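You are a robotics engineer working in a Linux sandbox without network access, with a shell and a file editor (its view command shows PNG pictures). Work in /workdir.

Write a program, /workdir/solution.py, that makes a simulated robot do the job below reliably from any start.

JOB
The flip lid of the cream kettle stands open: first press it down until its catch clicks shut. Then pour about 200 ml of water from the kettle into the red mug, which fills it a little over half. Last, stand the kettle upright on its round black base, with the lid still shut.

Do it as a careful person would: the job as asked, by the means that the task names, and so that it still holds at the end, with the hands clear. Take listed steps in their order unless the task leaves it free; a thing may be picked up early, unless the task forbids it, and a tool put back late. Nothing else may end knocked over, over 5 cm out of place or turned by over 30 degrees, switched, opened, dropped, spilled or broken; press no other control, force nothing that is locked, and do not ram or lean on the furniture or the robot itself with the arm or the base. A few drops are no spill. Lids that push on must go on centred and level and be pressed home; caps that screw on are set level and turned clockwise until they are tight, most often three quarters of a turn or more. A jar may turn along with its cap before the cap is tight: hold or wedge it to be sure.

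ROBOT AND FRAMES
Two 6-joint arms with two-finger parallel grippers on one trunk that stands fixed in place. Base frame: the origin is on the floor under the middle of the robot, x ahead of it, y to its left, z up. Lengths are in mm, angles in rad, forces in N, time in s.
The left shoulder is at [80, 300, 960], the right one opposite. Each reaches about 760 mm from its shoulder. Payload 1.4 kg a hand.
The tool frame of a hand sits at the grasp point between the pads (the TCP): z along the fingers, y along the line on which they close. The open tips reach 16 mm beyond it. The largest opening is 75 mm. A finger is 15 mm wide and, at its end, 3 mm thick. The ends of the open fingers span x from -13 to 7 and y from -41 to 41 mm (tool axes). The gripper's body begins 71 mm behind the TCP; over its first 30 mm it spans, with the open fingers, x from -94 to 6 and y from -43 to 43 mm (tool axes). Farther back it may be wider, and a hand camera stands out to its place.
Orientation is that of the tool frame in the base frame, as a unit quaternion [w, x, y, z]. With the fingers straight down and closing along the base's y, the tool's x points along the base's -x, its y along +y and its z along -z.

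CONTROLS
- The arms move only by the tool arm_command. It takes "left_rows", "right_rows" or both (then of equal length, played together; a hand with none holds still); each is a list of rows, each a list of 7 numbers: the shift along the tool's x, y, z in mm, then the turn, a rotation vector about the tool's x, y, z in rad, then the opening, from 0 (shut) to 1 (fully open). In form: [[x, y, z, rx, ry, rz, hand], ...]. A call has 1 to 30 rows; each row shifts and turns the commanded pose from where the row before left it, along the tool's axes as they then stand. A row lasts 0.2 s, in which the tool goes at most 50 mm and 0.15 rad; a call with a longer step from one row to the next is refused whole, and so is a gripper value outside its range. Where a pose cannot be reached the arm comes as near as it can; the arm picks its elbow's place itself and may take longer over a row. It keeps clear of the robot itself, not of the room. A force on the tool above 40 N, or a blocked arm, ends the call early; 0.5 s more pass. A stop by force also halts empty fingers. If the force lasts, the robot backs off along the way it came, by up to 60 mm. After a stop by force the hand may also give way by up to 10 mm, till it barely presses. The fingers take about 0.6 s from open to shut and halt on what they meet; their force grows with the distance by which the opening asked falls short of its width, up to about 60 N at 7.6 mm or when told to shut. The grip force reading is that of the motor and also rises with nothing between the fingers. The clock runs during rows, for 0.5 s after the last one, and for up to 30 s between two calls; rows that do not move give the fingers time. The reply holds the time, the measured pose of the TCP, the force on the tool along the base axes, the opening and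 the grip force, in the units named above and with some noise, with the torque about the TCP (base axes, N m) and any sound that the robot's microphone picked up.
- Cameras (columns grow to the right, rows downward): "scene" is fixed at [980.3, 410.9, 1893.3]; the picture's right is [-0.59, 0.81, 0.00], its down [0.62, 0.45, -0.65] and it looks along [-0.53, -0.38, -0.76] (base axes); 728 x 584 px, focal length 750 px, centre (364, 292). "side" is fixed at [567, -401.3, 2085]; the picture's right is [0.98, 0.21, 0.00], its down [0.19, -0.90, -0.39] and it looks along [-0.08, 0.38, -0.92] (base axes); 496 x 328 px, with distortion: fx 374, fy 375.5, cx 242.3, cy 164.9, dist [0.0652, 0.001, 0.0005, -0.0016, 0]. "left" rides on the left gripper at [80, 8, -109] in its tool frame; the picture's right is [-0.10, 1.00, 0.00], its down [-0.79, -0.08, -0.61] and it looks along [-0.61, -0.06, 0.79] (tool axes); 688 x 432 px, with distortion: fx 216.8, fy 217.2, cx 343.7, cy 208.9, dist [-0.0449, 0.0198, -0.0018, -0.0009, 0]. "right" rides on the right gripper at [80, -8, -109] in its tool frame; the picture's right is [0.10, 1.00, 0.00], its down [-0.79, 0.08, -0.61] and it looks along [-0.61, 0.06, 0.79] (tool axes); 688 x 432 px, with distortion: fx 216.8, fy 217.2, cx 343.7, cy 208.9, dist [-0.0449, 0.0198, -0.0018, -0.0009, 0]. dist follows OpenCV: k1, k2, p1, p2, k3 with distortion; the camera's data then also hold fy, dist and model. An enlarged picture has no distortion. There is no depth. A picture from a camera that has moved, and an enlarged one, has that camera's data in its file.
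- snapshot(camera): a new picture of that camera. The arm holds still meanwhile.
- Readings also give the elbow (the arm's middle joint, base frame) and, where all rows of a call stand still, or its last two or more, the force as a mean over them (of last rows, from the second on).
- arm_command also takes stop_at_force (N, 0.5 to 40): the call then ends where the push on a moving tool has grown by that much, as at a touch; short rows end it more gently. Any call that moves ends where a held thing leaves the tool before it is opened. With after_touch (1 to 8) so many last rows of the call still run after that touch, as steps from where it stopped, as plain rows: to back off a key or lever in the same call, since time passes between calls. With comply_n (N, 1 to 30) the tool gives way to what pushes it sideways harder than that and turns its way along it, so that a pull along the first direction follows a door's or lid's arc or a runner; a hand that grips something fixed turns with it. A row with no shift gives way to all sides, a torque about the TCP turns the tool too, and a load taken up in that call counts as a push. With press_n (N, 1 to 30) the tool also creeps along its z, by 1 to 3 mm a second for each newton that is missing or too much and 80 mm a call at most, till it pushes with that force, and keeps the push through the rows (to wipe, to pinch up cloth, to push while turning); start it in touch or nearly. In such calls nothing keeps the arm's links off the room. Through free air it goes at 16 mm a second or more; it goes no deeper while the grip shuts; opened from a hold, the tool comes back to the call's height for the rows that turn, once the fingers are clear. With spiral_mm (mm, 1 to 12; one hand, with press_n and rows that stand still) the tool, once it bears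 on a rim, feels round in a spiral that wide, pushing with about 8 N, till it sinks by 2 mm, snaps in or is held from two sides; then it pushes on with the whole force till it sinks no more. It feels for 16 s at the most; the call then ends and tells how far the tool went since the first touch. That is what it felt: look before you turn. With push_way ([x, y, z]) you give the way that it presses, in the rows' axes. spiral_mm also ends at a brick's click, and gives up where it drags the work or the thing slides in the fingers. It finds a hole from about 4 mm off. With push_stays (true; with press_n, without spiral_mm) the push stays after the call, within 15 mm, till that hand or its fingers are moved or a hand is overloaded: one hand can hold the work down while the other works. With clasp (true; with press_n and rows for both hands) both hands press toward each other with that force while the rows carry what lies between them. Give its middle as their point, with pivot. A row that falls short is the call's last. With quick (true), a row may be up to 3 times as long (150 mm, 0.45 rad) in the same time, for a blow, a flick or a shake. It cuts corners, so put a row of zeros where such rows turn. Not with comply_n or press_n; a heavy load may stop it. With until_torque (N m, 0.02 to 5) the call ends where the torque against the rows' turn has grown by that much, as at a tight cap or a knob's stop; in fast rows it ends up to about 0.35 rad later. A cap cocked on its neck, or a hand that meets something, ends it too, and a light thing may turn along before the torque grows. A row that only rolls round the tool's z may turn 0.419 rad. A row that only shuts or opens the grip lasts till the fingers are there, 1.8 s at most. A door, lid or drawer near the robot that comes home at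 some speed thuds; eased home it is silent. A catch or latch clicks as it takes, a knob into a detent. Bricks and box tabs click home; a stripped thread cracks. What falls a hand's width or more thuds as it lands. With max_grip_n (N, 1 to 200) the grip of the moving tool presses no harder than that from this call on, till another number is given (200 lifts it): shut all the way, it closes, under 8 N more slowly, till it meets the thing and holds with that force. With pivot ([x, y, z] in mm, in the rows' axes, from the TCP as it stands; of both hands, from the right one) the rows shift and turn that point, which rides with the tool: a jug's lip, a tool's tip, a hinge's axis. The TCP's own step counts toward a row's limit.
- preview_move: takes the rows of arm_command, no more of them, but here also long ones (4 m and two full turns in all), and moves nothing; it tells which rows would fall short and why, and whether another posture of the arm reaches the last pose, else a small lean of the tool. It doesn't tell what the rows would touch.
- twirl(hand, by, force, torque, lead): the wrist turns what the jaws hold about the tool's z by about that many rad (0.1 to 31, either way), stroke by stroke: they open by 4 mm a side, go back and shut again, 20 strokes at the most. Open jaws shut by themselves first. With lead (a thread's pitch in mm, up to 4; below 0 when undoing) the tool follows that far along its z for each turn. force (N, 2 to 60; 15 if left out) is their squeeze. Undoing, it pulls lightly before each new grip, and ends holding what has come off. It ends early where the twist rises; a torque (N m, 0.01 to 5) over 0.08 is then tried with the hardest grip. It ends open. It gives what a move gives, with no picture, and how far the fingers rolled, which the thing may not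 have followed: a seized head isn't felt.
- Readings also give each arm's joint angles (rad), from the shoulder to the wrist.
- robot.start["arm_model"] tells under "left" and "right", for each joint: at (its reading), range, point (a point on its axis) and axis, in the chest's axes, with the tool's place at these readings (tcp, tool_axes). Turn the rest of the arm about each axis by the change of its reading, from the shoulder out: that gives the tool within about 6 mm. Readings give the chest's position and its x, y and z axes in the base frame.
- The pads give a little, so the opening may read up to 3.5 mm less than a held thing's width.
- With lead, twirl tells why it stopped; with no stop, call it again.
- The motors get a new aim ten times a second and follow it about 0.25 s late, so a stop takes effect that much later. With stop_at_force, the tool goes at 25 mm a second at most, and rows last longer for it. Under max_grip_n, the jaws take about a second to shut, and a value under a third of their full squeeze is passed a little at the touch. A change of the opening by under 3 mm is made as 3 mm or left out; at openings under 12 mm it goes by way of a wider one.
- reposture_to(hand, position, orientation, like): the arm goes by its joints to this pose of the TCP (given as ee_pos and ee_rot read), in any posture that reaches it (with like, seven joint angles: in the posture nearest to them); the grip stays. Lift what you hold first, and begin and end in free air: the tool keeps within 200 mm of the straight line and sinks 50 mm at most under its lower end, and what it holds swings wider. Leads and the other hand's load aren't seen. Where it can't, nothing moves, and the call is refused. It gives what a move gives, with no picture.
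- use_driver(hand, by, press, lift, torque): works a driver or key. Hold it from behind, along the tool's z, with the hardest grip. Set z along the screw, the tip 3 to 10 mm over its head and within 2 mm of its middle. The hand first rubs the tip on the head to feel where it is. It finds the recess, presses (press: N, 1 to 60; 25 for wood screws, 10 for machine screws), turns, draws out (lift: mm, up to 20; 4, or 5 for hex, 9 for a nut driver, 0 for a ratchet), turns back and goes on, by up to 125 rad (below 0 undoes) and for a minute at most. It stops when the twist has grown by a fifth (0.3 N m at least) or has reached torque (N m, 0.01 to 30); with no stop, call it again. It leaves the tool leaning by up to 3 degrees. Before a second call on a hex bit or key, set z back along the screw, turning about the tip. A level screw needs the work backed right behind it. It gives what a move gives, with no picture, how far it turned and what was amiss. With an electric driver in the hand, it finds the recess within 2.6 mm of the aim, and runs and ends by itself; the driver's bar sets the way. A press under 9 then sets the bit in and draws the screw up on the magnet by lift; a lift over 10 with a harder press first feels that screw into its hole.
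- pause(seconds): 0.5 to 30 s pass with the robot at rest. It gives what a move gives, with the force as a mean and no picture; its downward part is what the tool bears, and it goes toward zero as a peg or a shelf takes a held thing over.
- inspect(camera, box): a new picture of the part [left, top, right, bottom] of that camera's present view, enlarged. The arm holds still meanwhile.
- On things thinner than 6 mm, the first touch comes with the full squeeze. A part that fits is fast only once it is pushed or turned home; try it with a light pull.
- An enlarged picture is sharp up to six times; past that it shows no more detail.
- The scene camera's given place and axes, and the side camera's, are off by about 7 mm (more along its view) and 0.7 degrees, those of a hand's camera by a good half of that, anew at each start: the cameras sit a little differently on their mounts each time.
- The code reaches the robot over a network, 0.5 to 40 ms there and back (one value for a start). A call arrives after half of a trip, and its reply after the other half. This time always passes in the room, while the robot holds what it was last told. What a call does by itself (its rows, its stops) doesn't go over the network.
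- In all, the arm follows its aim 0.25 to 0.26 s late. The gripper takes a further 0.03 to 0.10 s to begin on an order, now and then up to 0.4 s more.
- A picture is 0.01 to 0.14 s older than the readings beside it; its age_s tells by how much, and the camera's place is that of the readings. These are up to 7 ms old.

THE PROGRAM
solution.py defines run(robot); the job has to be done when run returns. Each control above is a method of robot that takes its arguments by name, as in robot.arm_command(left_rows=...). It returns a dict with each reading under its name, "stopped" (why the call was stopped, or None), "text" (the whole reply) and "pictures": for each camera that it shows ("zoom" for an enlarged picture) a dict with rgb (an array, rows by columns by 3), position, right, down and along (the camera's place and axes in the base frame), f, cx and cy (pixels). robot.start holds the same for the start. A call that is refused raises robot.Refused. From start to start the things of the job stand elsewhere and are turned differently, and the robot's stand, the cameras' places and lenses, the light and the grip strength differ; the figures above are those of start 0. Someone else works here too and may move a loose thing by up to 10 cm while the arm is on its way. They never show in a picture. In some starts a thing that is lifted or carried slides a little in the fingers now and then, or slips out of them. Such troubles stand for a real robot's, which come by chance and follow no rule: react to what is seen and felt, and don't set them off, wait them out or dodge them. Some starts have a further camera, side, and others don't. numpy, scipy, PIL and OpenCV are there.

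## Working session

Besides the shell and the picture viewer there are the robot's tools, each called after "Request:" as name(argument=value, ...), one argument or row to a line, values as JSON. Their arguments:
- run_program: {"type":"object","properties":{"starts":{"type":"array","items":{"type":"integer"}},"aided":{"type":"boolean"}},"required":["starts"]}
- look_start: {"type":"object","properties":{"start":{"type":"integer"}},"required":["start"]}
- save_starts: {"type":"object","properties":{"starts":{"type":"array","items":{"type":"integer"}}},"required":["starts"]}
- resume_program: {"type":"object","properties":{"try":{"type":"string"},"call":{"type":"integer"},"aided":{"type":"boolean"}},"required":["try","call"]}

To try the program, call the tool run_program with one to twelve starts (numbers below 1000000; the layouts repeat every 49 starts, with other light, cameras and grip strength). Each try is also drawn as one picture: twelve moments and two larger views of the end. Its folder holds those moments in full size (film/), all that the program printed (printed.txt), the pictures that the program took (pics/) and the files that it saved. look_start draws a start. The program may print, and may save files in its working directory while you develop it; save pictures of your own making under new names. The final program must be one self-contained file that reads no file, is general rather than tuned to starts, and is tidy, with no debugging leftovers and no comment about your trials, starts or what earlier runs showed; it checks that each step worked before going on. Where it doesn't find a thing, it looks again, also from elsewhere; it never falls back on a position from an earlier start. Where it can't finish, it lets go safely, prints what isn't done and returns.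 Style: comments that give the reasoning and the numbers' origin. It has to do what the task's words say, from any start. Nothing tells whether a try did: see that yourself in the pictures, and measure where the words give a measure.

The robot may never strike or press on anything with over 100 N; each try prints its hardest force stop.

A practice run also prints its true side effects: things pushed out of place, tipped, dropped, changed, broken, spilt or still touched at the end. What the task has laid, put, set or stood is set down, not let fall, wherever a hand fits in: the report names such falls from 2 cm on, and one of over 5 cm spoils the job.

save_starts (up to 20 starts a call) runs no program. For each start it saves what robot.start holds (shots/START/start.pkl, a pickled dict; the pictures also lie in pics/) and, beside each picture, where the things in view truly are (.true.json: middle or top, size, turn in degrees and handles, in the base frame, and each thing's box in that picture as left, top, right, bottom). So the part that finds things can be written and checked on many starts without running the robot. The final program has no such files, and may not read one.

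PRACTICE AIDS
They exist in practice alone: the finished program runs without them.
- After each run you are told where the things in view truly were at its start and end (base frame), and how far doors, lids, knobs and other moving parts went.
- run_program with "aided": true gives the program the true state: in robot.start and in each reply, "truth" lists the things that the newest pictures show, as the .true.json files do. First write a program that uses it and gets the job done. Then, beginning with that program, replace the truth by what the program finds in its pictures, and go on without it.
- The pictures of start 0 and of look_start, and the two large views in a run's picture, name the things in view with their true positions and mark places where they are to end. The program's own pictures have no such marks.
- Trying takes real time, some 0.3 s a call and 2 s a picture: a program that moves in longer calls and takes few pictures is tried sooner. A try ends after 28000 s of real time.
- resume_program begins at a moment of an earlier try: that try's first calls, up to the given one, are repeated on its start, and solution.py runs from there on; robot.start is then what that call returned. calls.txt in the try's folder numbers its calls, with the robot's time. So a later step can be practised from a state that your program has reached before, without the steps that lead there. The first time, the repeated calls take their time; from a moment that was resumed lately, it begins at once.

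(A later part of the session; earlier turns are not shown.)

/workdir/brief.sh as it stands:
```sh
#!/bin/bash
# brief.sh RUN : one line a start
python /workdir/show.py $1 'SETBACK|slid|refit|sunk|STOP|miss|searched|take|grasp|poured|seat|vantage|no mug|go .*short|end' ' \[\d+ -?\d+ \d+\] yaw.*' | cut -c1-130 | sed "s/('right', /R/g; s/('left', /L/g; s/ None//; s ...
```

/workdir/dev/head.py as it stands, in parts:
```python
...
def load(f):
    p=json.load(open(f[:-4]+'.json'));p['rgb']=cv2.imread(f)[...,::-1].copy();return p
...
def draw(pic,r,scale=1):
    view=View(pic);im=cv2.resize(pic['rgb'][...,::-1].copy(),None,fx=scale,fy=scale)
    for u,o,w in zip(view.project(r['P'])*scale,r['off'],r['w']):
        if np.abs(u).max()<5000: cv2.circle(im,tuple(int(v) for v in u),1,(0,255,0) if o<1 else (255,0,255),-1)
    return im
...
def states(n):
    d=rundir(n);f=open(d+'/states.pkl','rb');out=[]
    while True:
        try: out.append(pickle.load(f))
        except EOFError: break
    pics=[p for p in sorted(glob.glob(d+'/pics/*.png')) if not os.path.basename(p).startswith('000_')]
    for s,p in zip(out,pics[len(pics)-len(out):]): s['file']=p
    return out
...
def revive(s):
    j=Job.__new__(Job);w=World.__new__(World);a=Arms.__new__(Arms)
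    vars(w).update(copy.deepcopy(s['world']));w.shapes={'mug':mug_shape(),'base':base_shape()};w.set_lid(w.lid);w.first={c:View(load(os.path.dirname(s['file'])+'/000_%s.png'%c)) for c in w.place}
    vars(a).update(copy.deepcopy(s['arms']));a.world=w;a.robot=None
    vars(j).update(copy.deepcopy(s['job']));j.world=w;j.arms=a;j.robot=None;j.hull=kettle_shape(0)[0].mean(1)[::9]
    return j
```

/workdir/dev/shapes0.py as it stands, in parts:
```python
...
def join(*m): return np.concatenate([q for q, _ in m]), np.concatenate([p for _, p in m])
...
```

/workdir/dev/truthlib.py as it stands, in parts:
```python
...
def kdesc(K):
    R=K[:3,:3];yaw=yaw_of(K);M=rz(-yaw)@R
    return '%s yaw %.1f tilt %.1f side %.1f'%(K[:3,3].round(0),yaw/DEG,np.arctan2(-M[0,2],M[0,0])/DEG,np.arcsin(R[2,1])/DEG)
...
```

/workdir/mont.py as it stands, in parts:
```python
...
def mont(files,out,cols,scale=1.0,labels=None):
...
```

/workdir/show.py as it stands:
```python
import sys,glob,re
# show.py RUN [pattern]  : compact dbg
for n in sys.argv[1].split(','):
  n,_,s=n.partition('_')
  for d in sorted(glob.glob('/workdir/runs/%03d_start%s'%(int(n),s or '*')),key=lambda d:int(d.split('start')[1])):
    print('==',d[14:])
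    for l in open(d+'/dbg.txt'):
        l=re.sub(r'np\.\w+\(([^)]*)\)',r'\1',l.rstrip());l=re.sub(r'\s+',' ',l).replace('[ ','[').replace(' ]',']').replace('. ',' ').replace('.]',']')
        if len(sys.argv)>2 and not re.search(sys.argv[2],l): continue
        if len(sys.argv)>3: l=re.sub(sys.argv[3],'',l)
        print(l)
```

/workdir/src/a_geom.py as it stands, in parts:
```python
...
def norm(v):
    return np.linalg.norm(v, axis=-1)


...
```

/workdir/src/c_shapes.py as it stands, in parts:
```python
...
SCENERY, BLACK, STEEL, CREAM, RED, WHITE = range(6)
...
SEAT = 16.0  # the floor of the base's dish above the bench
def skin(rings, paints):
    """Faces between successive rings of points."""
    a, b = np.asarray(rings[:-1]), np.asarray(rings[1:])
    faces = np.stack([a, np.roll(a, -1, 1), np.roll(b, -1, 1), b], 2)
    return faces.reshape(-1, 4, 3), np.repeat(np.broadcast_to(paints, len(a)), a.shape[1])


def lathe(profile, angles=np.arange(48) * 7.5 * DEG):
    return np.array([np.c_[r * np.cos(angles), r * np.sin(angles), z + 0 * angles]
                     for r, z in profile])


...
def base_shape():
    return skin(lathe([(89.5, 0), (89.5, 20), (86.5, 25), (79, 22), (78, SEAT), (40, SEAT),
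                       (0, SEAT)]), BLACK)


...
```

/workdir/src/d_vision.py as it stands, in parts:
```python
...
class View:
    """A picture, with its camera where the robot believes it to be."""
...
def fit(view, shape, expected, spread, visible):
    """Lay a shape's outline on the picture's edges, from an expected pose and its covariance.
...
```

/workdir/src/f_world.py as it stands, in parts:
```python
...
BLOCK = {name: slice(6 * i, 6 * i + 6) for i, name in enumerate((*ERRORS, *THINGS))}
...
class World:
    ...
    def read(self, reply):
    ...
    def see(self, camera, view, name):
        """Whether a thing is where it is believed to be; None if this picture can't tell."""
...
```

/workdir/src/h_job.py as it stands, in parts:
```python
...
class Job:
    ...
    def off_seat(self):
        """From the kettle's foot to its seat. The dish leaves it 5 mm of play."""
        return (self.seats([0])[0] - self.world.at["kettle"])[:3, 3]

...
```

```bash
cd /workdir && ls runs | tail -12 | paste -sd' ' && ./brief.sh 37 | cut -c1-900
```

```text
036_start60 036_start61 037_start50 037_start52 037_start62 037_start63 037_start64 037_start65 037_start66 037_start67 037_start68 037_start69
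== 037_start50|take R1) x R5, 70)|take R1) 0.57 False|go right spread 0.3 short 0 [[32.0, 107.0], [32.0, 45.0]]|w 20.2 slid -3|poured scene 204 204|seat [92.8 590.3 -108.9]|seat [7.5 0.4 2.5]|seated? [7.8 -0.2 2.1] lean 1.6 True|seat [-0.2 -0.6 3]|seated? [0.1 -0.2 2.3] lean 0.7 True|end [-0.5 -0.4 2.6]|seated? [-0.1 -0.1 2.4] lean 0.7 False
== 037_start52|take R1) x R40, -60)|take R1) 1.00 False|w 20.4 slid -2|poured side 200 193|seat [282.3 560.7 -124.1]|take L1) 0.76 False|w 20.3 slid -6|seat [17 194 16.4]|seat [6.2 -1.8 0.5]|seated? [6.5 -3.5 0.7] lean 0.9 True|seat [-0.1 1.6 1.7]|seated? [-1 0.6 1.3] lean 0.8 True|end [-2.7 0.5 3.3]|seated? [-1.8 1 2] lean 0.6 False
== 037_start62|take R1) x L-90, 105)|take R1) -5.13 L-90, 40)|take R1) 1.00 False|w 20.2 slid -5|poured scene 201 201|seat [113.3 661.7 -116.1]|take L1) 0.85 False|w 20.2 slid -8|seat [72.4 293 16.8]|seat [-3.5 1.4 1.2]|seated? [-2.4 0.1 0.1] lean 0.4 True|end [-3 1.1 0.6]|seated? [-2.3 -0.3 0.3] lean 0.3 False
== 037_start63|take R1) x L-55, 70)|take R1) 1.00 False|w 20.4 slid -2|poured scene 199 199|seat [252.7 687.7 -114.1]|take L1) 0.93 False|w 20.2 slid -3|seat [96.8 316.3 16.3]|seat [-1.2 -0.3 0.3]|seated? [2.1 1.6 4.2] lean 0.7 True|end [0.8 0.6 3.5]|seated? [1.9 1.4 4.7] lean 1.0 False
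== 037_start64|take R1) x L-55, 40)|take R1) 0.65 False|w 20.4 slid -8|poured scene 203 203|seat [182.9 608.5 -113.1]|take L1) 0.99 False|w 20.4 slid -4|seat [41.8 204.8 16.4]|seat [-2 -0.9 2.8]|seated? [-2 -2.1 1.8] lean 0.5 True|end [-2.4 -1.5 1.4]|seated? [-0.7 -0.8 1.6] lean 0.5 False
== 037_start65|take R1) x L-60, 60)|take R1) x L-75, 85)|take R1) 0.65 False|w 20.4 slid -3|miss right kettle [154 0.24 0.5]|searched right kettle True [249 -400]|miss scene kettle [189 0.22 9.11]|miss side kettle [198 0.21 0.95]|SETBACK the kettle has turned in the fingers|miss scene kettle [190 0.16 1.12]|miss side kettle [179 0.18 0.74]|miss scene kettle [278 0.42 30.74]|refit True|take R1) 0.41 L-85, 50)|take R1) 0.36|w 20.1 slid -5|vantage 247 18|poured left 200 200|seat [235.4 686.1 -124.8]|take L1) 0.95 False|go right spread 0.3 short 0 [[30.0, 38.0], [262.0, 105.0]]|w 20.1 slid -7|seat [56.1 288.6 16.2]|seat [4.4 1.4 2.5]|seated? [4.2 4.7 0.4] lean 0.4 True|seat [2.2 -3.4 1.1]|seated? [1.5 -2.6 0.1] lean 1.1 True|end [2.7 -0 1.6]|seated? [-0 -4.7 1.2] lean 0.2 False
== 037_start66|take R1) 0.83 False|w 20.4 slid -2|poured scene 201 200|seat [164.5 679.6 -112.2]|take L1) 0.80 False|go right spread 0.3 short 0 [[30.0, 35.0], [268.0, 105.0]]|w 20.2 slid -2|seat [84.7 236 15.9]|seat [1.2 2.9 1.2]|seated? [1.8 4.4 -1.3] lean 1.3 True|seat [-4.2 1.8 0.2]|seated? [-3.4 2.5 0.5] lean 0.5 True|end [-4.6 1.9 1.3]|seated? [-3.8 2.7 1.2] lean 0.4 False
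== 037_start67|take R1) x R-30, 115)|take R1) -1.02 R-20, 30)|take R1) 1.00 False|w 20.3 slid -5|poured scene 203 203|seat [246.3 621.7 -120.1]|seat [-3.6 -6.7 0.4]|seated? [-1.5 -5.5 0.7] lean 0.6 True|seat [-1.8 -6.1 -0.3]|seated? [-1.8 -6.8 -0.4] lean 1.4 True|seat [-0.3 -4 -0.2]|seated? [0.1 -4.5 -0.4] lean 1.7 True|seat [1.2 1.2 0.4]|seated? [0.9 1.7 -0.2] lean 1.4 True|end [0.5 1.7 2]|seated? [0.8 1.6 2.3] lean 0.4 False
== 037_start68|take R1) x R-20, 100)|take R1) -0.76 R10, -25)|take R1) 0.46 False|w 20.1 slid -5|searched scene mug False|searched side mug True [435 -205]|poured scene 204 204|seat [95.5 578.6 -120.8]|miss scene mug [132 0.46 0.47]|refit False|searched scene mug True [433 -204]|seat [3.6 1.6 -1.1]|seated? [4.2 1.4 0.5] lean 1.0 True|end [3.2 0.5 2.1]|seated? [3.4 0.7 1.9] lean 0.2 False
== 037_start69|take R1) 0.64 False|w 20.3 slid -2|poured scene 202 197|seat [108.8 659.3 -114.5]|seat [11.4 2.5 -6.1]|seated? [3.4 2.1 -8.1] lean 4.5 True|seat [-5 -3 -0.2]|miss side base [49 0.08 0.55]|refit False|seated? [-6 -2.7 -3] lean 0.9 True|seat [-5.3 -3.2 -4.2]|miss side base [47 0.06 0.14]|refit False|seated? [-5.3 -3 -4.7] lean 1.1 True|seat [-4.5 -2.4 -6.2]|miss side base [46 0.09 0.04]|refit False|seated? [-3.8 -2 -5.9] lean 1.8 True|seat [-5.9 0.2 -6.5]|miss side base [45 0.07 0.06]|refit False|seated? [-5.4 0 -5.4] lean 1.5 True|seat [12.1 -1.5 0.9]|seated? [9.5 -2 -5.9] lean 3.1 True|miss right kettle [165 0.49 7.35]|searched right kettle True [404 247]|seat [3.3 1.9 -11.6]|seated? [5.1 2.2 -8.1] lean 3.9 True|seat [-5.6 3.4 -9.7]|seated? [-4.5 3.5 -7.5] lean 1.5 True|seat [-4.1 1.6 -8.6]|seated? [-3.6 1.5 -7.5] lean 1.8 True|end [-6.1 0.7 -2]|miss side base [51 0.16 1.4
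```

View /workdir/runs/037_start69/film.png

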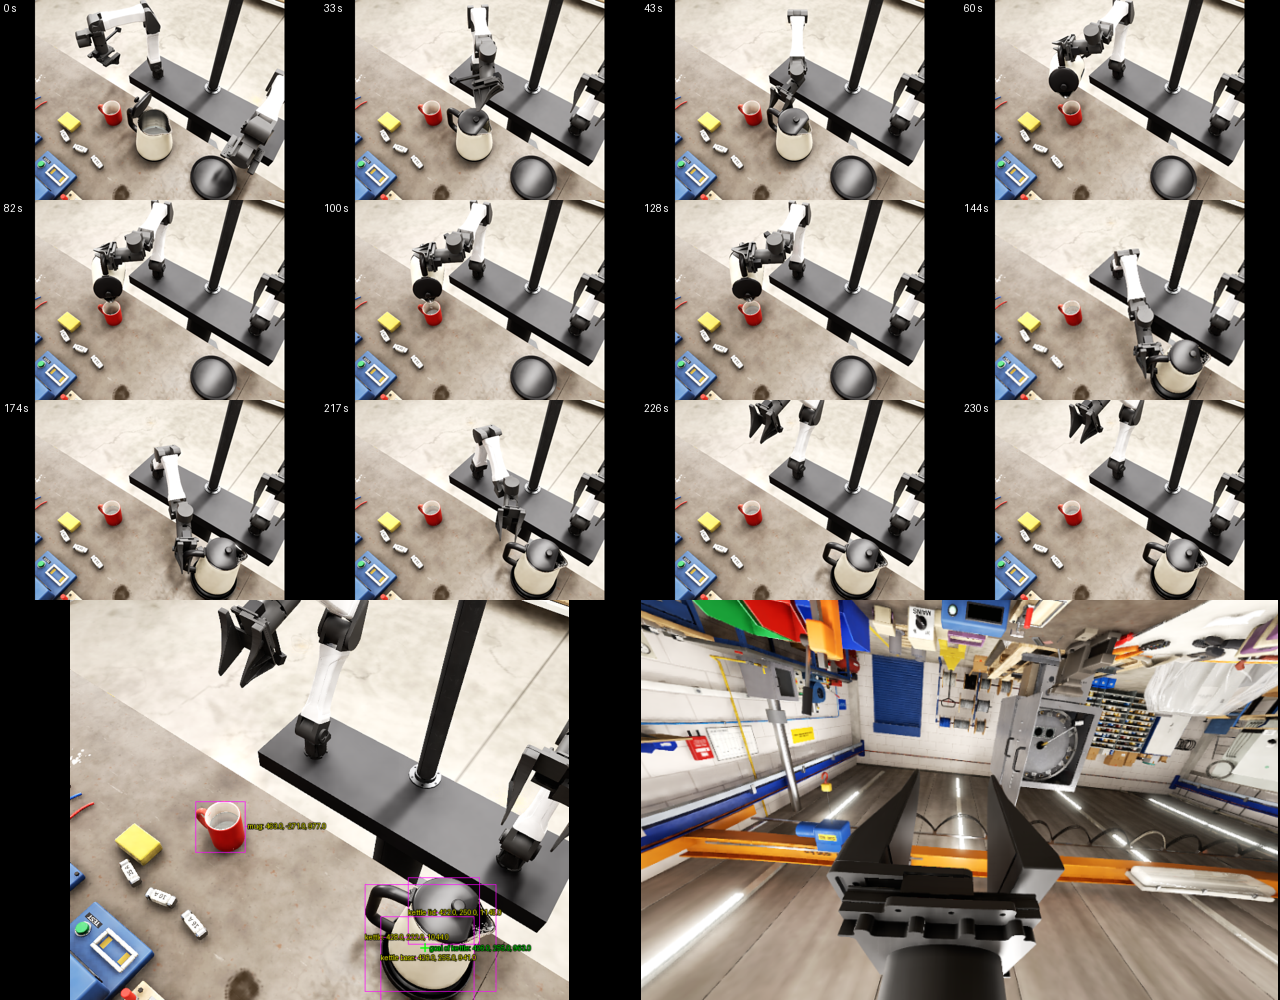

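```bash
cd /workdir && python show.py 37_69 | sed -n '/poured/,$p' | cut -c1-170; python show.py 37_68 | sed -n '/grasp/,$p' | cut -c1-150 | grep -v '^[0-9]* [0-9]*s pour [78]'
```

```text
173 136s poured scene 202 197 [310 -407 1060] yaw -135.3 tilt 63.8 side 0.7 grip [-3.1 10.8 5.7 4.3 -1.4 4.3]
174 136s seat [108.8 659.3 -114.5]
174 136s base {('left', 1): 1.0, ('left', -1): 1.0, ('right', 1): 1.0, ('right', -1): 1.0}
176 144s dq [0.2 -0.6 -0.7 1 0.4 0.5] model [0 4.7 3.6 13.6 -0.4 -6.9] q [48 35 77 -19 -4 -1]
180 145s carried [406 250 952] yaw -51.0 tilt 0.2 side -4.1 off [-12.9 -2.1 6.1 -2.8 3.1 -0.9] grip [-3.7 8.8 8.6 6.4 -1.4 5.2]
180 145s seat [11.4 2.5 -6.1]
182 145s seated? [3.4 2.1 -8.1] lean 4.5 True
186 153s hop [413 254 946] yaw -52.3 tilt -0.7 side -0.5 off [2.2 1.2 0.2 0.2 0.8 -1.1] grip [-4.3 9.8 10.2 7.4 -1.4 5.7]
186 153s seat [-5 -3 -0.2]
188 153s miss side base [49 0.08 0.55]
188 153s refit False
188 153s seated? [-6 -2.7 -3] lean 0.9 True
192 160s hop [413 254 950] yaw -53.5 tilt -1.1 side 0.2 off [6.9 3.5 4.2 1 0.5 -1.3] grip [-4.9 10.2 11 8.1 -1.3 5.9]
192 160s seat [-5.3 -3.2 -4.2]
194 160s miss side base [47 0.06 0.14]
194 160s refit False
194 160s seated? [-5.3 -3 -4.7] lean 1.1 True
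198 167s hop [412 254 952] yaw -55.5 tilt -1.5 side 1.0 off [10 5 6.2 1.8 0 -2.2] grip [-4.9 10.7 11.5 8.5 -1.1 6.2]
198 167s seat [-4.5 -2.4 -6.2]
200 167s miss side base [46 0.09 0.04]
200 167s refit False
200 167s seated? [-3.8 -2 -5.9] lean 1.8 True
204 174s hop [414 251 952] yaw -58.6 tilt -1.2 side 0.6 off [13.9 3.7 6.5 1.4 0.2 -3.2] grip [-5 10.4 12.1 9 -0.8 6.7]
204 174s seat [-5.9 0.2 -6.5]
206 174s miss side base [45 0.07 0.06]
206 174s refit False
206 174s seated? [-5.4 0 -5.4] lean 1.5 True
210 181s hop [395 253 945] yaw -60.4 tilt -1.8 side -2.0 off [-0.4 5.3 -0.9 0.5 2.6 -1.8] grip [-4.7 11.9 11.9 10.2 -0.7 7.5]
210 181s seat [12.1 -1.5 0.9]
212 181s seated? [9.5 -2 -5.9] lean 3.1 True
215 188s miss right kettle [165 0.49 7.35]
215 188s searched right kettle True [404 247]
216 188s hop [404 249 958] yaw -66.6 tilt -0.9 side -3.9 off [1.8 3.3 11.6 -0.9 3.9 -4.7] grip [-8.4 12.5 13.3 15 0.7 11.9]
216 188s seat [3.3 1.9 -11.6]
218 188s seated? [5.1 2.2 -8.1] lean 3.9 True
222 200s hop [413 248 956] yaw -68.8 tilt -1.2 side 0.7 off [7.2 0.2 9.7 1.3 -0.2 -2.2] grip [-8.4 13 12.2 15 1 12.3]
222 200s seat [-5.6 3.4 -9.7]
224 200s seated? [-4.5 3.5 -7.5] lean 1.5 True
228 207s hop [411 249 955] yaw -71.0 tilt -1.4 side 0.6 off [8.8 -0.4 8.6 1.5 -0.1 -2.2] grip [-9.1 13.1 12.9 15.1 1.2 12.8]
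228 207s seat [-4.1 1.6 -8.6]
230 207s seated? [-3.6 1.5 -7.5] lean 1.8 True
234 214s hop [409 248 944] yaw -73.5 tilt -0.7 side -0.7 off [10.1 -2.2 -1.6 0.4 0.8 -2.4] grip [-8.8 13.5 13.7 15.5 1.1 13.2]
240 219s let go [413 250 947] yaw -77.0 tilt 0.1 side -1.0
243 224s end [-6.1 0.7 -2] [413 250 948] yaw -77.1 tilt 0.2 side -0.9
245 224s miss side base [51 0.16 1.47]
245 224s refit True
245 224s seated? [9.9 11.7 -2.8] lean 0.9 False
245 224s SETBACK the kettle doesn't stand in the dish of its base
248 226s miss scene base [46 0.35 0.41]
248 226s refit True
248 226s seat [2.8 0.5 -2.9]
250 226s miss side base [52 0.29 1.66]
250 226s refit True
250 226s seated? [6.5 3.9 -3.2] lean 0.9 False
253 229s end [5.8 3.4 -2.8] [412 250 949] yaw -77.2 tilt 0.0 side -0.9
255 229s miss side base [51 0.27 0.99]
255 229s refit True
255 229s seated? [6.3 3.7 -2.8] lean 0.9 False
256 229s lid edges 64 7
73 86s grasp w 20.1 slid -5 [561 -15 930] yaw -104.1 tilt -0.2 side 0.0 grip [-0.7 4 -2.2 0.3 -0.3 0.3]
77 88s searched scene mug False
78 88s searched side mug True [435 -205]
81 95s pour 0.107 234.0
83 103s dq [0.5 2.8 2.5 9.4 1.9 1.4] model [0 2.1 3.1 7.9 1.9 0.8] q [23 -25 110 17 -69 -54]
86 104s carried [306 -377 1080] yaw -125.1 tilt 65.7 side -1.1 off [-0.8 3.2 -3.8 0.1 1.3 0.9] grip [-0.7 4.6 -1.1 0.3 -0.8 0.2]
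86 104s pour 0.101 -126.0
96 110s pour 68.0 [0 0] [310 -379 1063] yaw -125.7 tilt 67.4 side -0.2 grip [-0.7 4.1 -0.5 0.5 -1 0.3]
223 183s poured scene 204 204 [316 -372 1067] yaw -125.8 tilt 63.9 side 0.8 grip [-0.7 5 -0.4 0.3 -1.8 0.5]
224 183s seat [95.5 578.6 -120.8]
224 183s base {('left', 1): 1.0, ('left', -1): 1.0, ('right', 1): 1.0, ('right', -1): 1.0}
226 192s dq [0.1 -0.6 0.2 1.1 0.7 0.3] model [0 4.4 3.4 12.8 -1 -6.8] q [46 28 89 -17 -7 1]
229 192s miss scene mug [132 0.46 0.47]
229 192s refit False
229 192s searched scene mug True [433 -204]
229 192s carried [408 205 947] yaw -49.8 tilt -0.4 side -1.0 off [-3.6 -1.6 1.1 -0.3 1 0.2] grip [-1.7 4.1 -0.3 0.5 -1.7 0.5]
229 192s seat [3.6 1.6 -1.1]
231 192s seated? [4.2 1.4 0.5] lean 1.0 True
237 200s let go [408 206 944] yaw -48.0 tilt 0.2 side -0.1
240 204s end [3.2 0.5 2.1] [408 206 944] yaw -48.1 tilt 0.2 side -0.2
242 204s seated? [3.4 0.7 1.9] lean 0.2 False
243 204s lid edges 50 1
```

```bash
cd /workdir && cat > t.py <<'E'
exec(open('dev/head.py').read())
S=states('37_69')
z=[s for s in S if s['kind']=='inspect' and not s['job']['aloft']]
out=[]
for s in z[2:4]+z[-4:]:
    j=revive(s);w=j.world;p=load(s['file']);v=View(p);c=s['camera']
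    ims=[]
    for n in ('kettle','base'):
        r=w.see(c,v,n);print(s['calls'],c,n,r,np.round(w.last,2),j.off_seat().round(1),kdesc(w.at['base']))
        ims.append(draw(p,fit.last))
    f='v/s%d.png'%len(out);cv2.imwrite(f,np.hstack(ims));out.append(f)
mont(out,'v/a.png',2,0.55)
E
python t.py
```

```text
186 scene kettle True [243.     0.71   2.41] [-5.  -2.6 -1.2] [408. 251. 928.] yaw -12.0 tilt -0.0 side -0.2
186 scene base True [47.    0.87  0.15] [-5.1 -2.6 -1.2] [408. 251. 928.] yaw -12.0 tilt 0.0 side -0.2
187 side kettle True [278.     0.77   2.7 ] [-6.  -2.7 -3. ] [408. 251. 928.] yaw -12.0 tilt 0.0 side -0.2
187 side base False [49.    0.08  0.55] [-6.  -2.7 -3. ] [408. 251. 928.] yaw -12.0 tilt 0.0 side -0.2
248 scene kettle True [282.     0.77   0.42] [ 2.8  0.5 -3. ] [415. 251. 930.] yaw -12.0 tilt -0.0 side 0.0
248 scene base True [64.    0.92  4.33] [-5.1  0.7 -3.1] [407. 251. 930.] yaw -12.0 tilt 0.0 side 0.0
249 side kettle True [333.     0.74   1.49] [-5.2  0.7 -3.2] [407. 251. 930.] yaw -12.0 tilt 0.0 side 0.0
249 side base False [52.    0.29  1.66] [-5.2  0.7 -3.2] [407. 251. 930.] yaw -12.0 tilt 0.0 side 0.0
253 scene kettle True [285.     0.75   0.25] [ 5.8  3.4 -2.9] [418. 254. 930.] yaw -12.0 tilt 0.0 side -0.0
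253 scene base True [64.    0.91  7.96] [-4.5  0.9 -2.8] [407. 251. 931.] yaw -12.0 tilt 0.1 side -0.0
254 side kettle True [333.     0.73   0.93] [-4.5  0.9 -2.8] [407. 251. 931.] yaw -12.0 tilt 0.1 side -0.0
254 side base False [51.    0.27  0.99] [-4.5  0.9 -2.8] [407. 251. 931.] yaw -12.0 tilt 0.1 side -0.0
```

View /workdir/v/a.png

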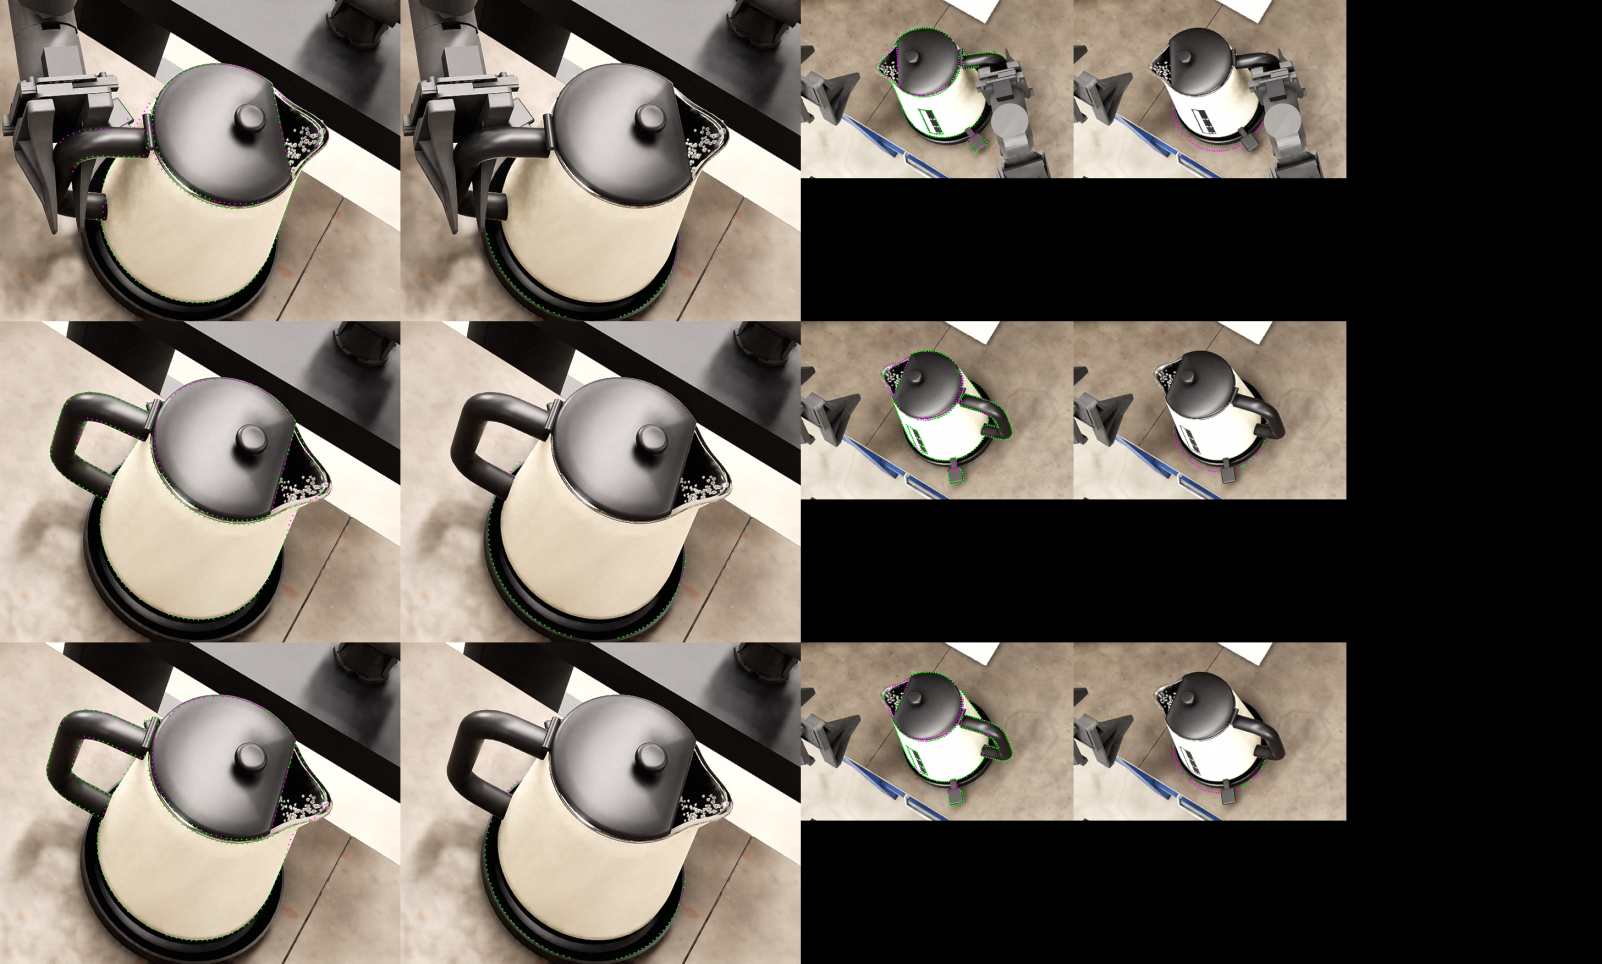

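```bash
cd /workdir && cat > t.py <<'E'
exec(open('dev/head.py').read())
def base2():
    return skin(lathe([(89.5, 0), (89.5, 20), (86.5, 25), (79, 22), (78, SEAT), (40, SEAT),(0, SEAT)]), [STEEL]+[BLACK]*5)
for r in (35,36,37):
  for d in sorted(glob.glob('runs/%03d_start*'%r)):
    n='%d_%s'%(r,d.split('start')[1])
    z=[s for s in states(n) if s['kind']=='inspect' and not s['job']['aloft']]
    if not z: continue
    z=[s for s in z if s['calls']<=z[0]['calls']+1]
    o=[]
    for shape,lo in ((base_shape(),4),(base_shape(),1.5),(base2(),4),(base2(),1.5)):
        j=revive(z[0]);w=j.world;w.shapes['base']=shape;i=BLOCK['base'].start
        for k in (i,i+1): w.spread[k,k]+=lo**2-16
        b0=w.at['base'][:2,3].copy();q=[]
        for s in z:
            v=View(load(s['file']));w.see(s['camera'],v,'kettle');ok=w.see(s['camera'],v,'base');q.append('%s%d/%.2f'%({True:'',False:'X',None:'?'}[ok],w.last[0],w.last[1]))
        o.append('%5.1f %-18s'%(norm(w.at['base'][:2,3]-b0),' '.join(q)))
    print(n.ljust(6),'|'.join(o))
E
time OMP_NUM_THREADS=1 python t.py
```

```text
35_31    0.8 60/1.00 46/0.96   |  0.7 60/1.00 46/0.96   | 17.9 112/0.58 X93/0.26 |  0.5 99/0.67 81/0.56   
35_32    0.6 62/0.95 ?44/0.86  |  0.5 62/0.95 ?44/0.86  | 13.9 110/0.65 ?33/0.06 |  0.8 104/0.62 50/0.86  
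35_33    1.2 82/0.93 46/0.91   |  1.1 82/0.93 46/0.91   |  0.5 116/0.69 ?44/0.95 |  0.4 120/0.68 ?43/1.00 
35_34    1.4 71/0.90 48/0.94   |  1.5 71/0.90 48/0.92   |  2.9 103/0.80 47/0.81  |  1.5 101/0.56 52/0.77  
35_35    1.2 81/0.98 ?40/0.95  |  1.0 81/0.94 ?40/0.93  |  5.7 114/0.73 50/0.68  |  1.1 113/0.70 ?40/0.82 
35_36    0.6 67/0.90 103/0.86  |  0.4 67/0.87 102/0.85  |  0.5 108/0.54 105/0.87 |  0.5 108/0.53 105/0.87 
35_38    0.4 73/0.95 45/0.89   |  0.3 73/0.95 45/0.89   |  9.3 114/0.59 ?38/0.16 |  0.5 115/0.58 55/0.71  
36_34    1.4 70/0.89 51/0.67   |  1.0 70/0.87 51/0.55   |  1.0 98/0.58 X56/0.38  |  0.8 99/0.56 X58/0.38  
36_36    1.3 63/0.90 48/1.00   |  1.2 63/0.92 48/1.00   |  2.2 X112/0.49 48/1.00 |  1.8 104/0.59 48/1.00  
36_37    2.1 51/0.92 64/1.00   |  1.8 51/0.92 62/1.00   | 14.5 97/0.53 X58/0.12  |  1.4 89/0.53 62/1.00   
36_49    0.6 62/0.92 60/0.87   |  0.6 62/0.94 60/0.85   |  0.7 111/0.56 52/0.88  |  0.7 111/0.57 56/0.86  
36_50    0.8 66/0.94 ?32/0.88  |  0.6 66/0.94 ?32/0.84  | 10.7 113/0.58 ?37/0.05 |  1.3 109/0.68 ?32/1.00 
36_52    0.8 55/0.98 79/0.97   |  0.8 55/0.98 79/0.97   | 14.1 94/0.56 X71/0.21  |  0.6 76/0.68 79/0.97   
36_53    0.9 70/0.87 45/0.89   |  0.9 70/0.87 46/0.89   |  1.1 122/0.69 45/0.82  |  1.0 122/0.68 45/0.87  
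36_59    0.2 68/0.94 ?33/0.91  |  0.2 68/0.97 ?33/0.91  | 13.4 98/0.72 ?28/0.39  |  1.0 113/0.54 46/0.63  
36_60    1.2 61/0.92 ?30/0.80  |  0.9 61/0.89 ?30/0.80  | 14.1 108/0.53 ?23/0.04 |  1.6 101/0.55 ?28/0.89 
36_61    1.1 78/0.95 ?32/0.97  |  0.9 79/0.91 ?32/0.97  |  8.3 118/0.67 X70/0.46 |  1.0 101/0.71 46/0.52  
37_50    0.9 71/0.89 50/0.84   |  0.8 71/0.89 50/0.78   | 11.1 115/0.52 ?41/0.07 |  0.8 115/0.55 45/0.98  
37_52    1.0 55/0.96 85/0.99   |  1.0 54/0.96 84/1.00   | 14.3 91/0.56 X72/0.24  |  0.8 70/0.71 84/0.99   
37_62    1.4 51/0.96 ?27/0.89  |  1.1 51/0.96 ?28/0.79  |  1.2 89/0.53 ?34/0.76  |  1.1 89/0.54 ?34/0.79  
37_63    1.4 73/0.90 63/0.97   |  1.2 74/0.91 63/0.97   |  0.6 122/0.65 47/1.00  |  0.6 122/0.65 47/1.00  
37_64    1.6 62/0.94 55/0.98   |  1.5 62/0.92 55/0.98   |  2.1 101/0.57 ?39/1.00 |  1.9 104/0.56 ?44/1.00 
37_65    3.0 ?0/0.00 57/0.89   |  2.2 ?0/0.00 53/0.98   |  0.2 ?26/0.77 71/0.66  |  0.4 ?25/0.80 69/0.67  
37_66    2.3 80/0.97 47/0.94   |  2.1 81/0.98 47/0.94   |  8.2 120/0.63 X50/0.42 |  1.9 120/0.69 56/0.77  
37_67    3.0 61/0.98 ?41/0.49  |  2.5 61/0.98 ?39/0.44  | 18.1 108/0.54 ?28/0.18 |  2.1 103/0.69 ?39/0.44 
37_68    1.0 65/1.00 115/0.95  |  0.9 65/1.00 115/0.95  | 12.3 109/0.63 X75/0.28 |  1.0 109/0.58 115/0.94 
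37_69    8.3 46/0.91 ?40/0.12  |  0.5 ?41/0.88 ?15/1.00 |  2.4 70/0.70 ?37/0.68  |  2.0 69/0.71 ?38/0.68  
real	0m44.589s
user	0m43.261s
sys	0m1.644s
```

```bash
cd /workdir && python show.py 37_65 | sed -n '/grasp/,/vantage/p' | cut -c1-190; cat > t.py <<'E'
exec(open('dev/head.py').read())
S=states('37_65')
i0=[i for i,s in enumerate(S) if s['job']['aloft']][0]
out=[]
for s in S[i0-1:i0+8]:
    j=revive(s);w=j.world;p=load(s['file']);v=View(p);c=s['camera']
    r=w.see(c,v,'kettle');print(s['calls'],c,r,np.round(w.last,2),w.width)
    f='v/s%d.png'%len(out);cv2.imwrite(f,draw(p,fit.last));out.append(f)
mont(out,'v/a.png',3,0.7)
E
python t.py
```

```text
71 91s grasp w 20.4 slid -3 [553 -51 930] yaw -122.0 tilt -0.2 side -0.1 grip [-2.3 3.8 -0.5 0.1 -0.6 1.2]
72 91s pour 0.105 230.0
74 98s dq [-0 2.6 2.3 8.5 2.2 2.5] model [0 2 3.2 8.5 2.2 0.5] q [15 -30 111 23 -66 -56]
76 100s miss right kettle [154 0.24 0.5]
76 100s searched right kettle True [249 -400]
77 100s miss scene kettle [189 0.22 9.11]
78 100s miss side kettle [198 0.21 0.95]
78 100s carried [249 -400 1074] yaw -124.1 tilt 61.2 side -12.3 off [-26.4 14.7 -11.3 10.4 7.5 5.4] grip [7.6 2.9 19.2 0.5 -1.9 -12.8]
78 100s pour -0.606 -130.0
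78 100s SETBACK the kettle has turned in the fingers
79 104s set down 94 [1] [0.8]
81 113s dq [0.2 -1.4 -0.5 -1.9 0.4 -0.1] model [0 4.2 4.2 16.7 -0.3 -8.8] q [34 -1 124 -20 -43 5]
84 114s miss scene kettle [190 0.16 1.12]
85 114s miss side kettle [179 0.18 0.74]
85 114s carried [455 -2 951] yaw -85.3 tilt -3.8 side 3.6 off [4.7 7.6 21.2 4.1 -3.2 -0.1] grip [3.4 7 25.5 0.4 -3.6 -12.1]
89 118s miss scene kettle [278 0.42 30.74]
89 118s refit True
91 120s let go [490 -27 930] yaw -76.8 tilt -0.1 side -0.0
95 125s take ('right', 1) now 0.41 ('left', -85, 50)
99 132s approach ['kettle'] [490 -27 930] yaw -76.9 tilt -0.1 side -0.0
104 136s pinch w 22.1 [490 -27 930] yaw -76.9 tilt -0.0 side -0.0
111 143s spun [486 -37 930] yaw -30.6 tilt -0.1 side 0.0
113 143s take ('right', 1) now 0.36 None
118 154s approach ['kettle'] [486 -37 930] yaw -30.5 tilt -0.0 side 0.1
134 164s grasp w 20.1 slid -5 [487 -38 930] yaw -30.6 tilt -0.1 side -0.0 grip [0.2 5.8 -0.9 0.3 -0.3 0.4]
135 164s pour 0.1 228.0
137 172s dq [-0.4 2.3 2.4 8.8 2.6 1.4] model [0 1.9 3.1 7.8 2.3 0.7] q [16 -30 111 24 -69 -57]
141 173s carried [274 -409 1091] yaw -131.4 tilt 64.4 side 0.1 off [2.6 0.7 5.6 0.4 -0.5 0.6] grip [-1.2 6.6 -0.3 0.3 -0.8 0.6]
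141 173s pour 0.09 -131.99999999999997
141 173s vantage 247 18
311 293s grasp w 20.1 slid -7 [451 -10 930] yaw -100.4 tilt -0.2 side -0.1 grip [-3.6 4.3 -3.5 0.4 -1.4 1]
312 293s seat [56.1 288.6 16.2]
312 293s base {('left', 1): 1.0, ('left', -1): 1.0, ('right', 1): 0.01, ('right', -1): 0.01}
314 301s dq [-0.1 -0.3 1 0.4 -0.5 -0.4] model [0 2.9 2.1 1.7 -3.8 -7.3] q [-27 25 91 -6 60 -26]
318 302s carried [503 278 943] yaw -55.2 tilt -0.4 side -0.9 off [-4.7 -1.1 -2.5 -0.2 1 -0.2] grip [-3.3 3.8 -3 0.6 -1.5 0.5]
318 302s seat [4.4 1.4 2.5]
320 302s seated? [4.2 4.7 0.4] lean 0.4 True
325 307s hop [506 285 945] yaw -55.3 tilt -1.3 side -0.4 off [-5.5 0 -1.1 0.9 1.1 -0.2] grip [-3 3.7 -2.6 0.7 -1.5 0.3]
325 307s seat [2.2 -3.4 1.1]
327 307s seated? [1.5 -2.6 0.1] lean 1.1 True
334 313s let go [505 281 945] yaw -54.2 tilt -0.3 side -0.2
337 321s end [2.7 -0 1.6] [505 281 944] yaw -54.2 tilt -0.3 side -0.1
339 321s seated? [-0 -4.7 1.2] lean 0.2 False
340 321s lid edges 49 0
71 scene True [213.     0.73   0.17] {'left': 59.8, 'right': 20.4}
75 right False [154.     0.24   0.5 ] {'left': 59.8, 'right': 20.7}
76 scene False [189.     0.22   9.11] {'left': 59.8, 'right': 20.7}
77 side False [198.     0.21   0.95] {'left': 59.8, 'right': 20.7}
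82 right True [120.     0.54  18.7 ] {'left': 59.8, 'right': 20.4}
83 scene False [190.     0.16   1.12] {'left': 59.8, 'right': 20.4}
84 side False [179.     0.18   0.74] {'left': 59.8, 'right': 20.4}
88 scene False [278.     0.42  30.74] {'left': 59.8, 'right': 52.4}
90 right True [249.     0.88   4.21] {'left': 59.8, 'right': 52.4}
```

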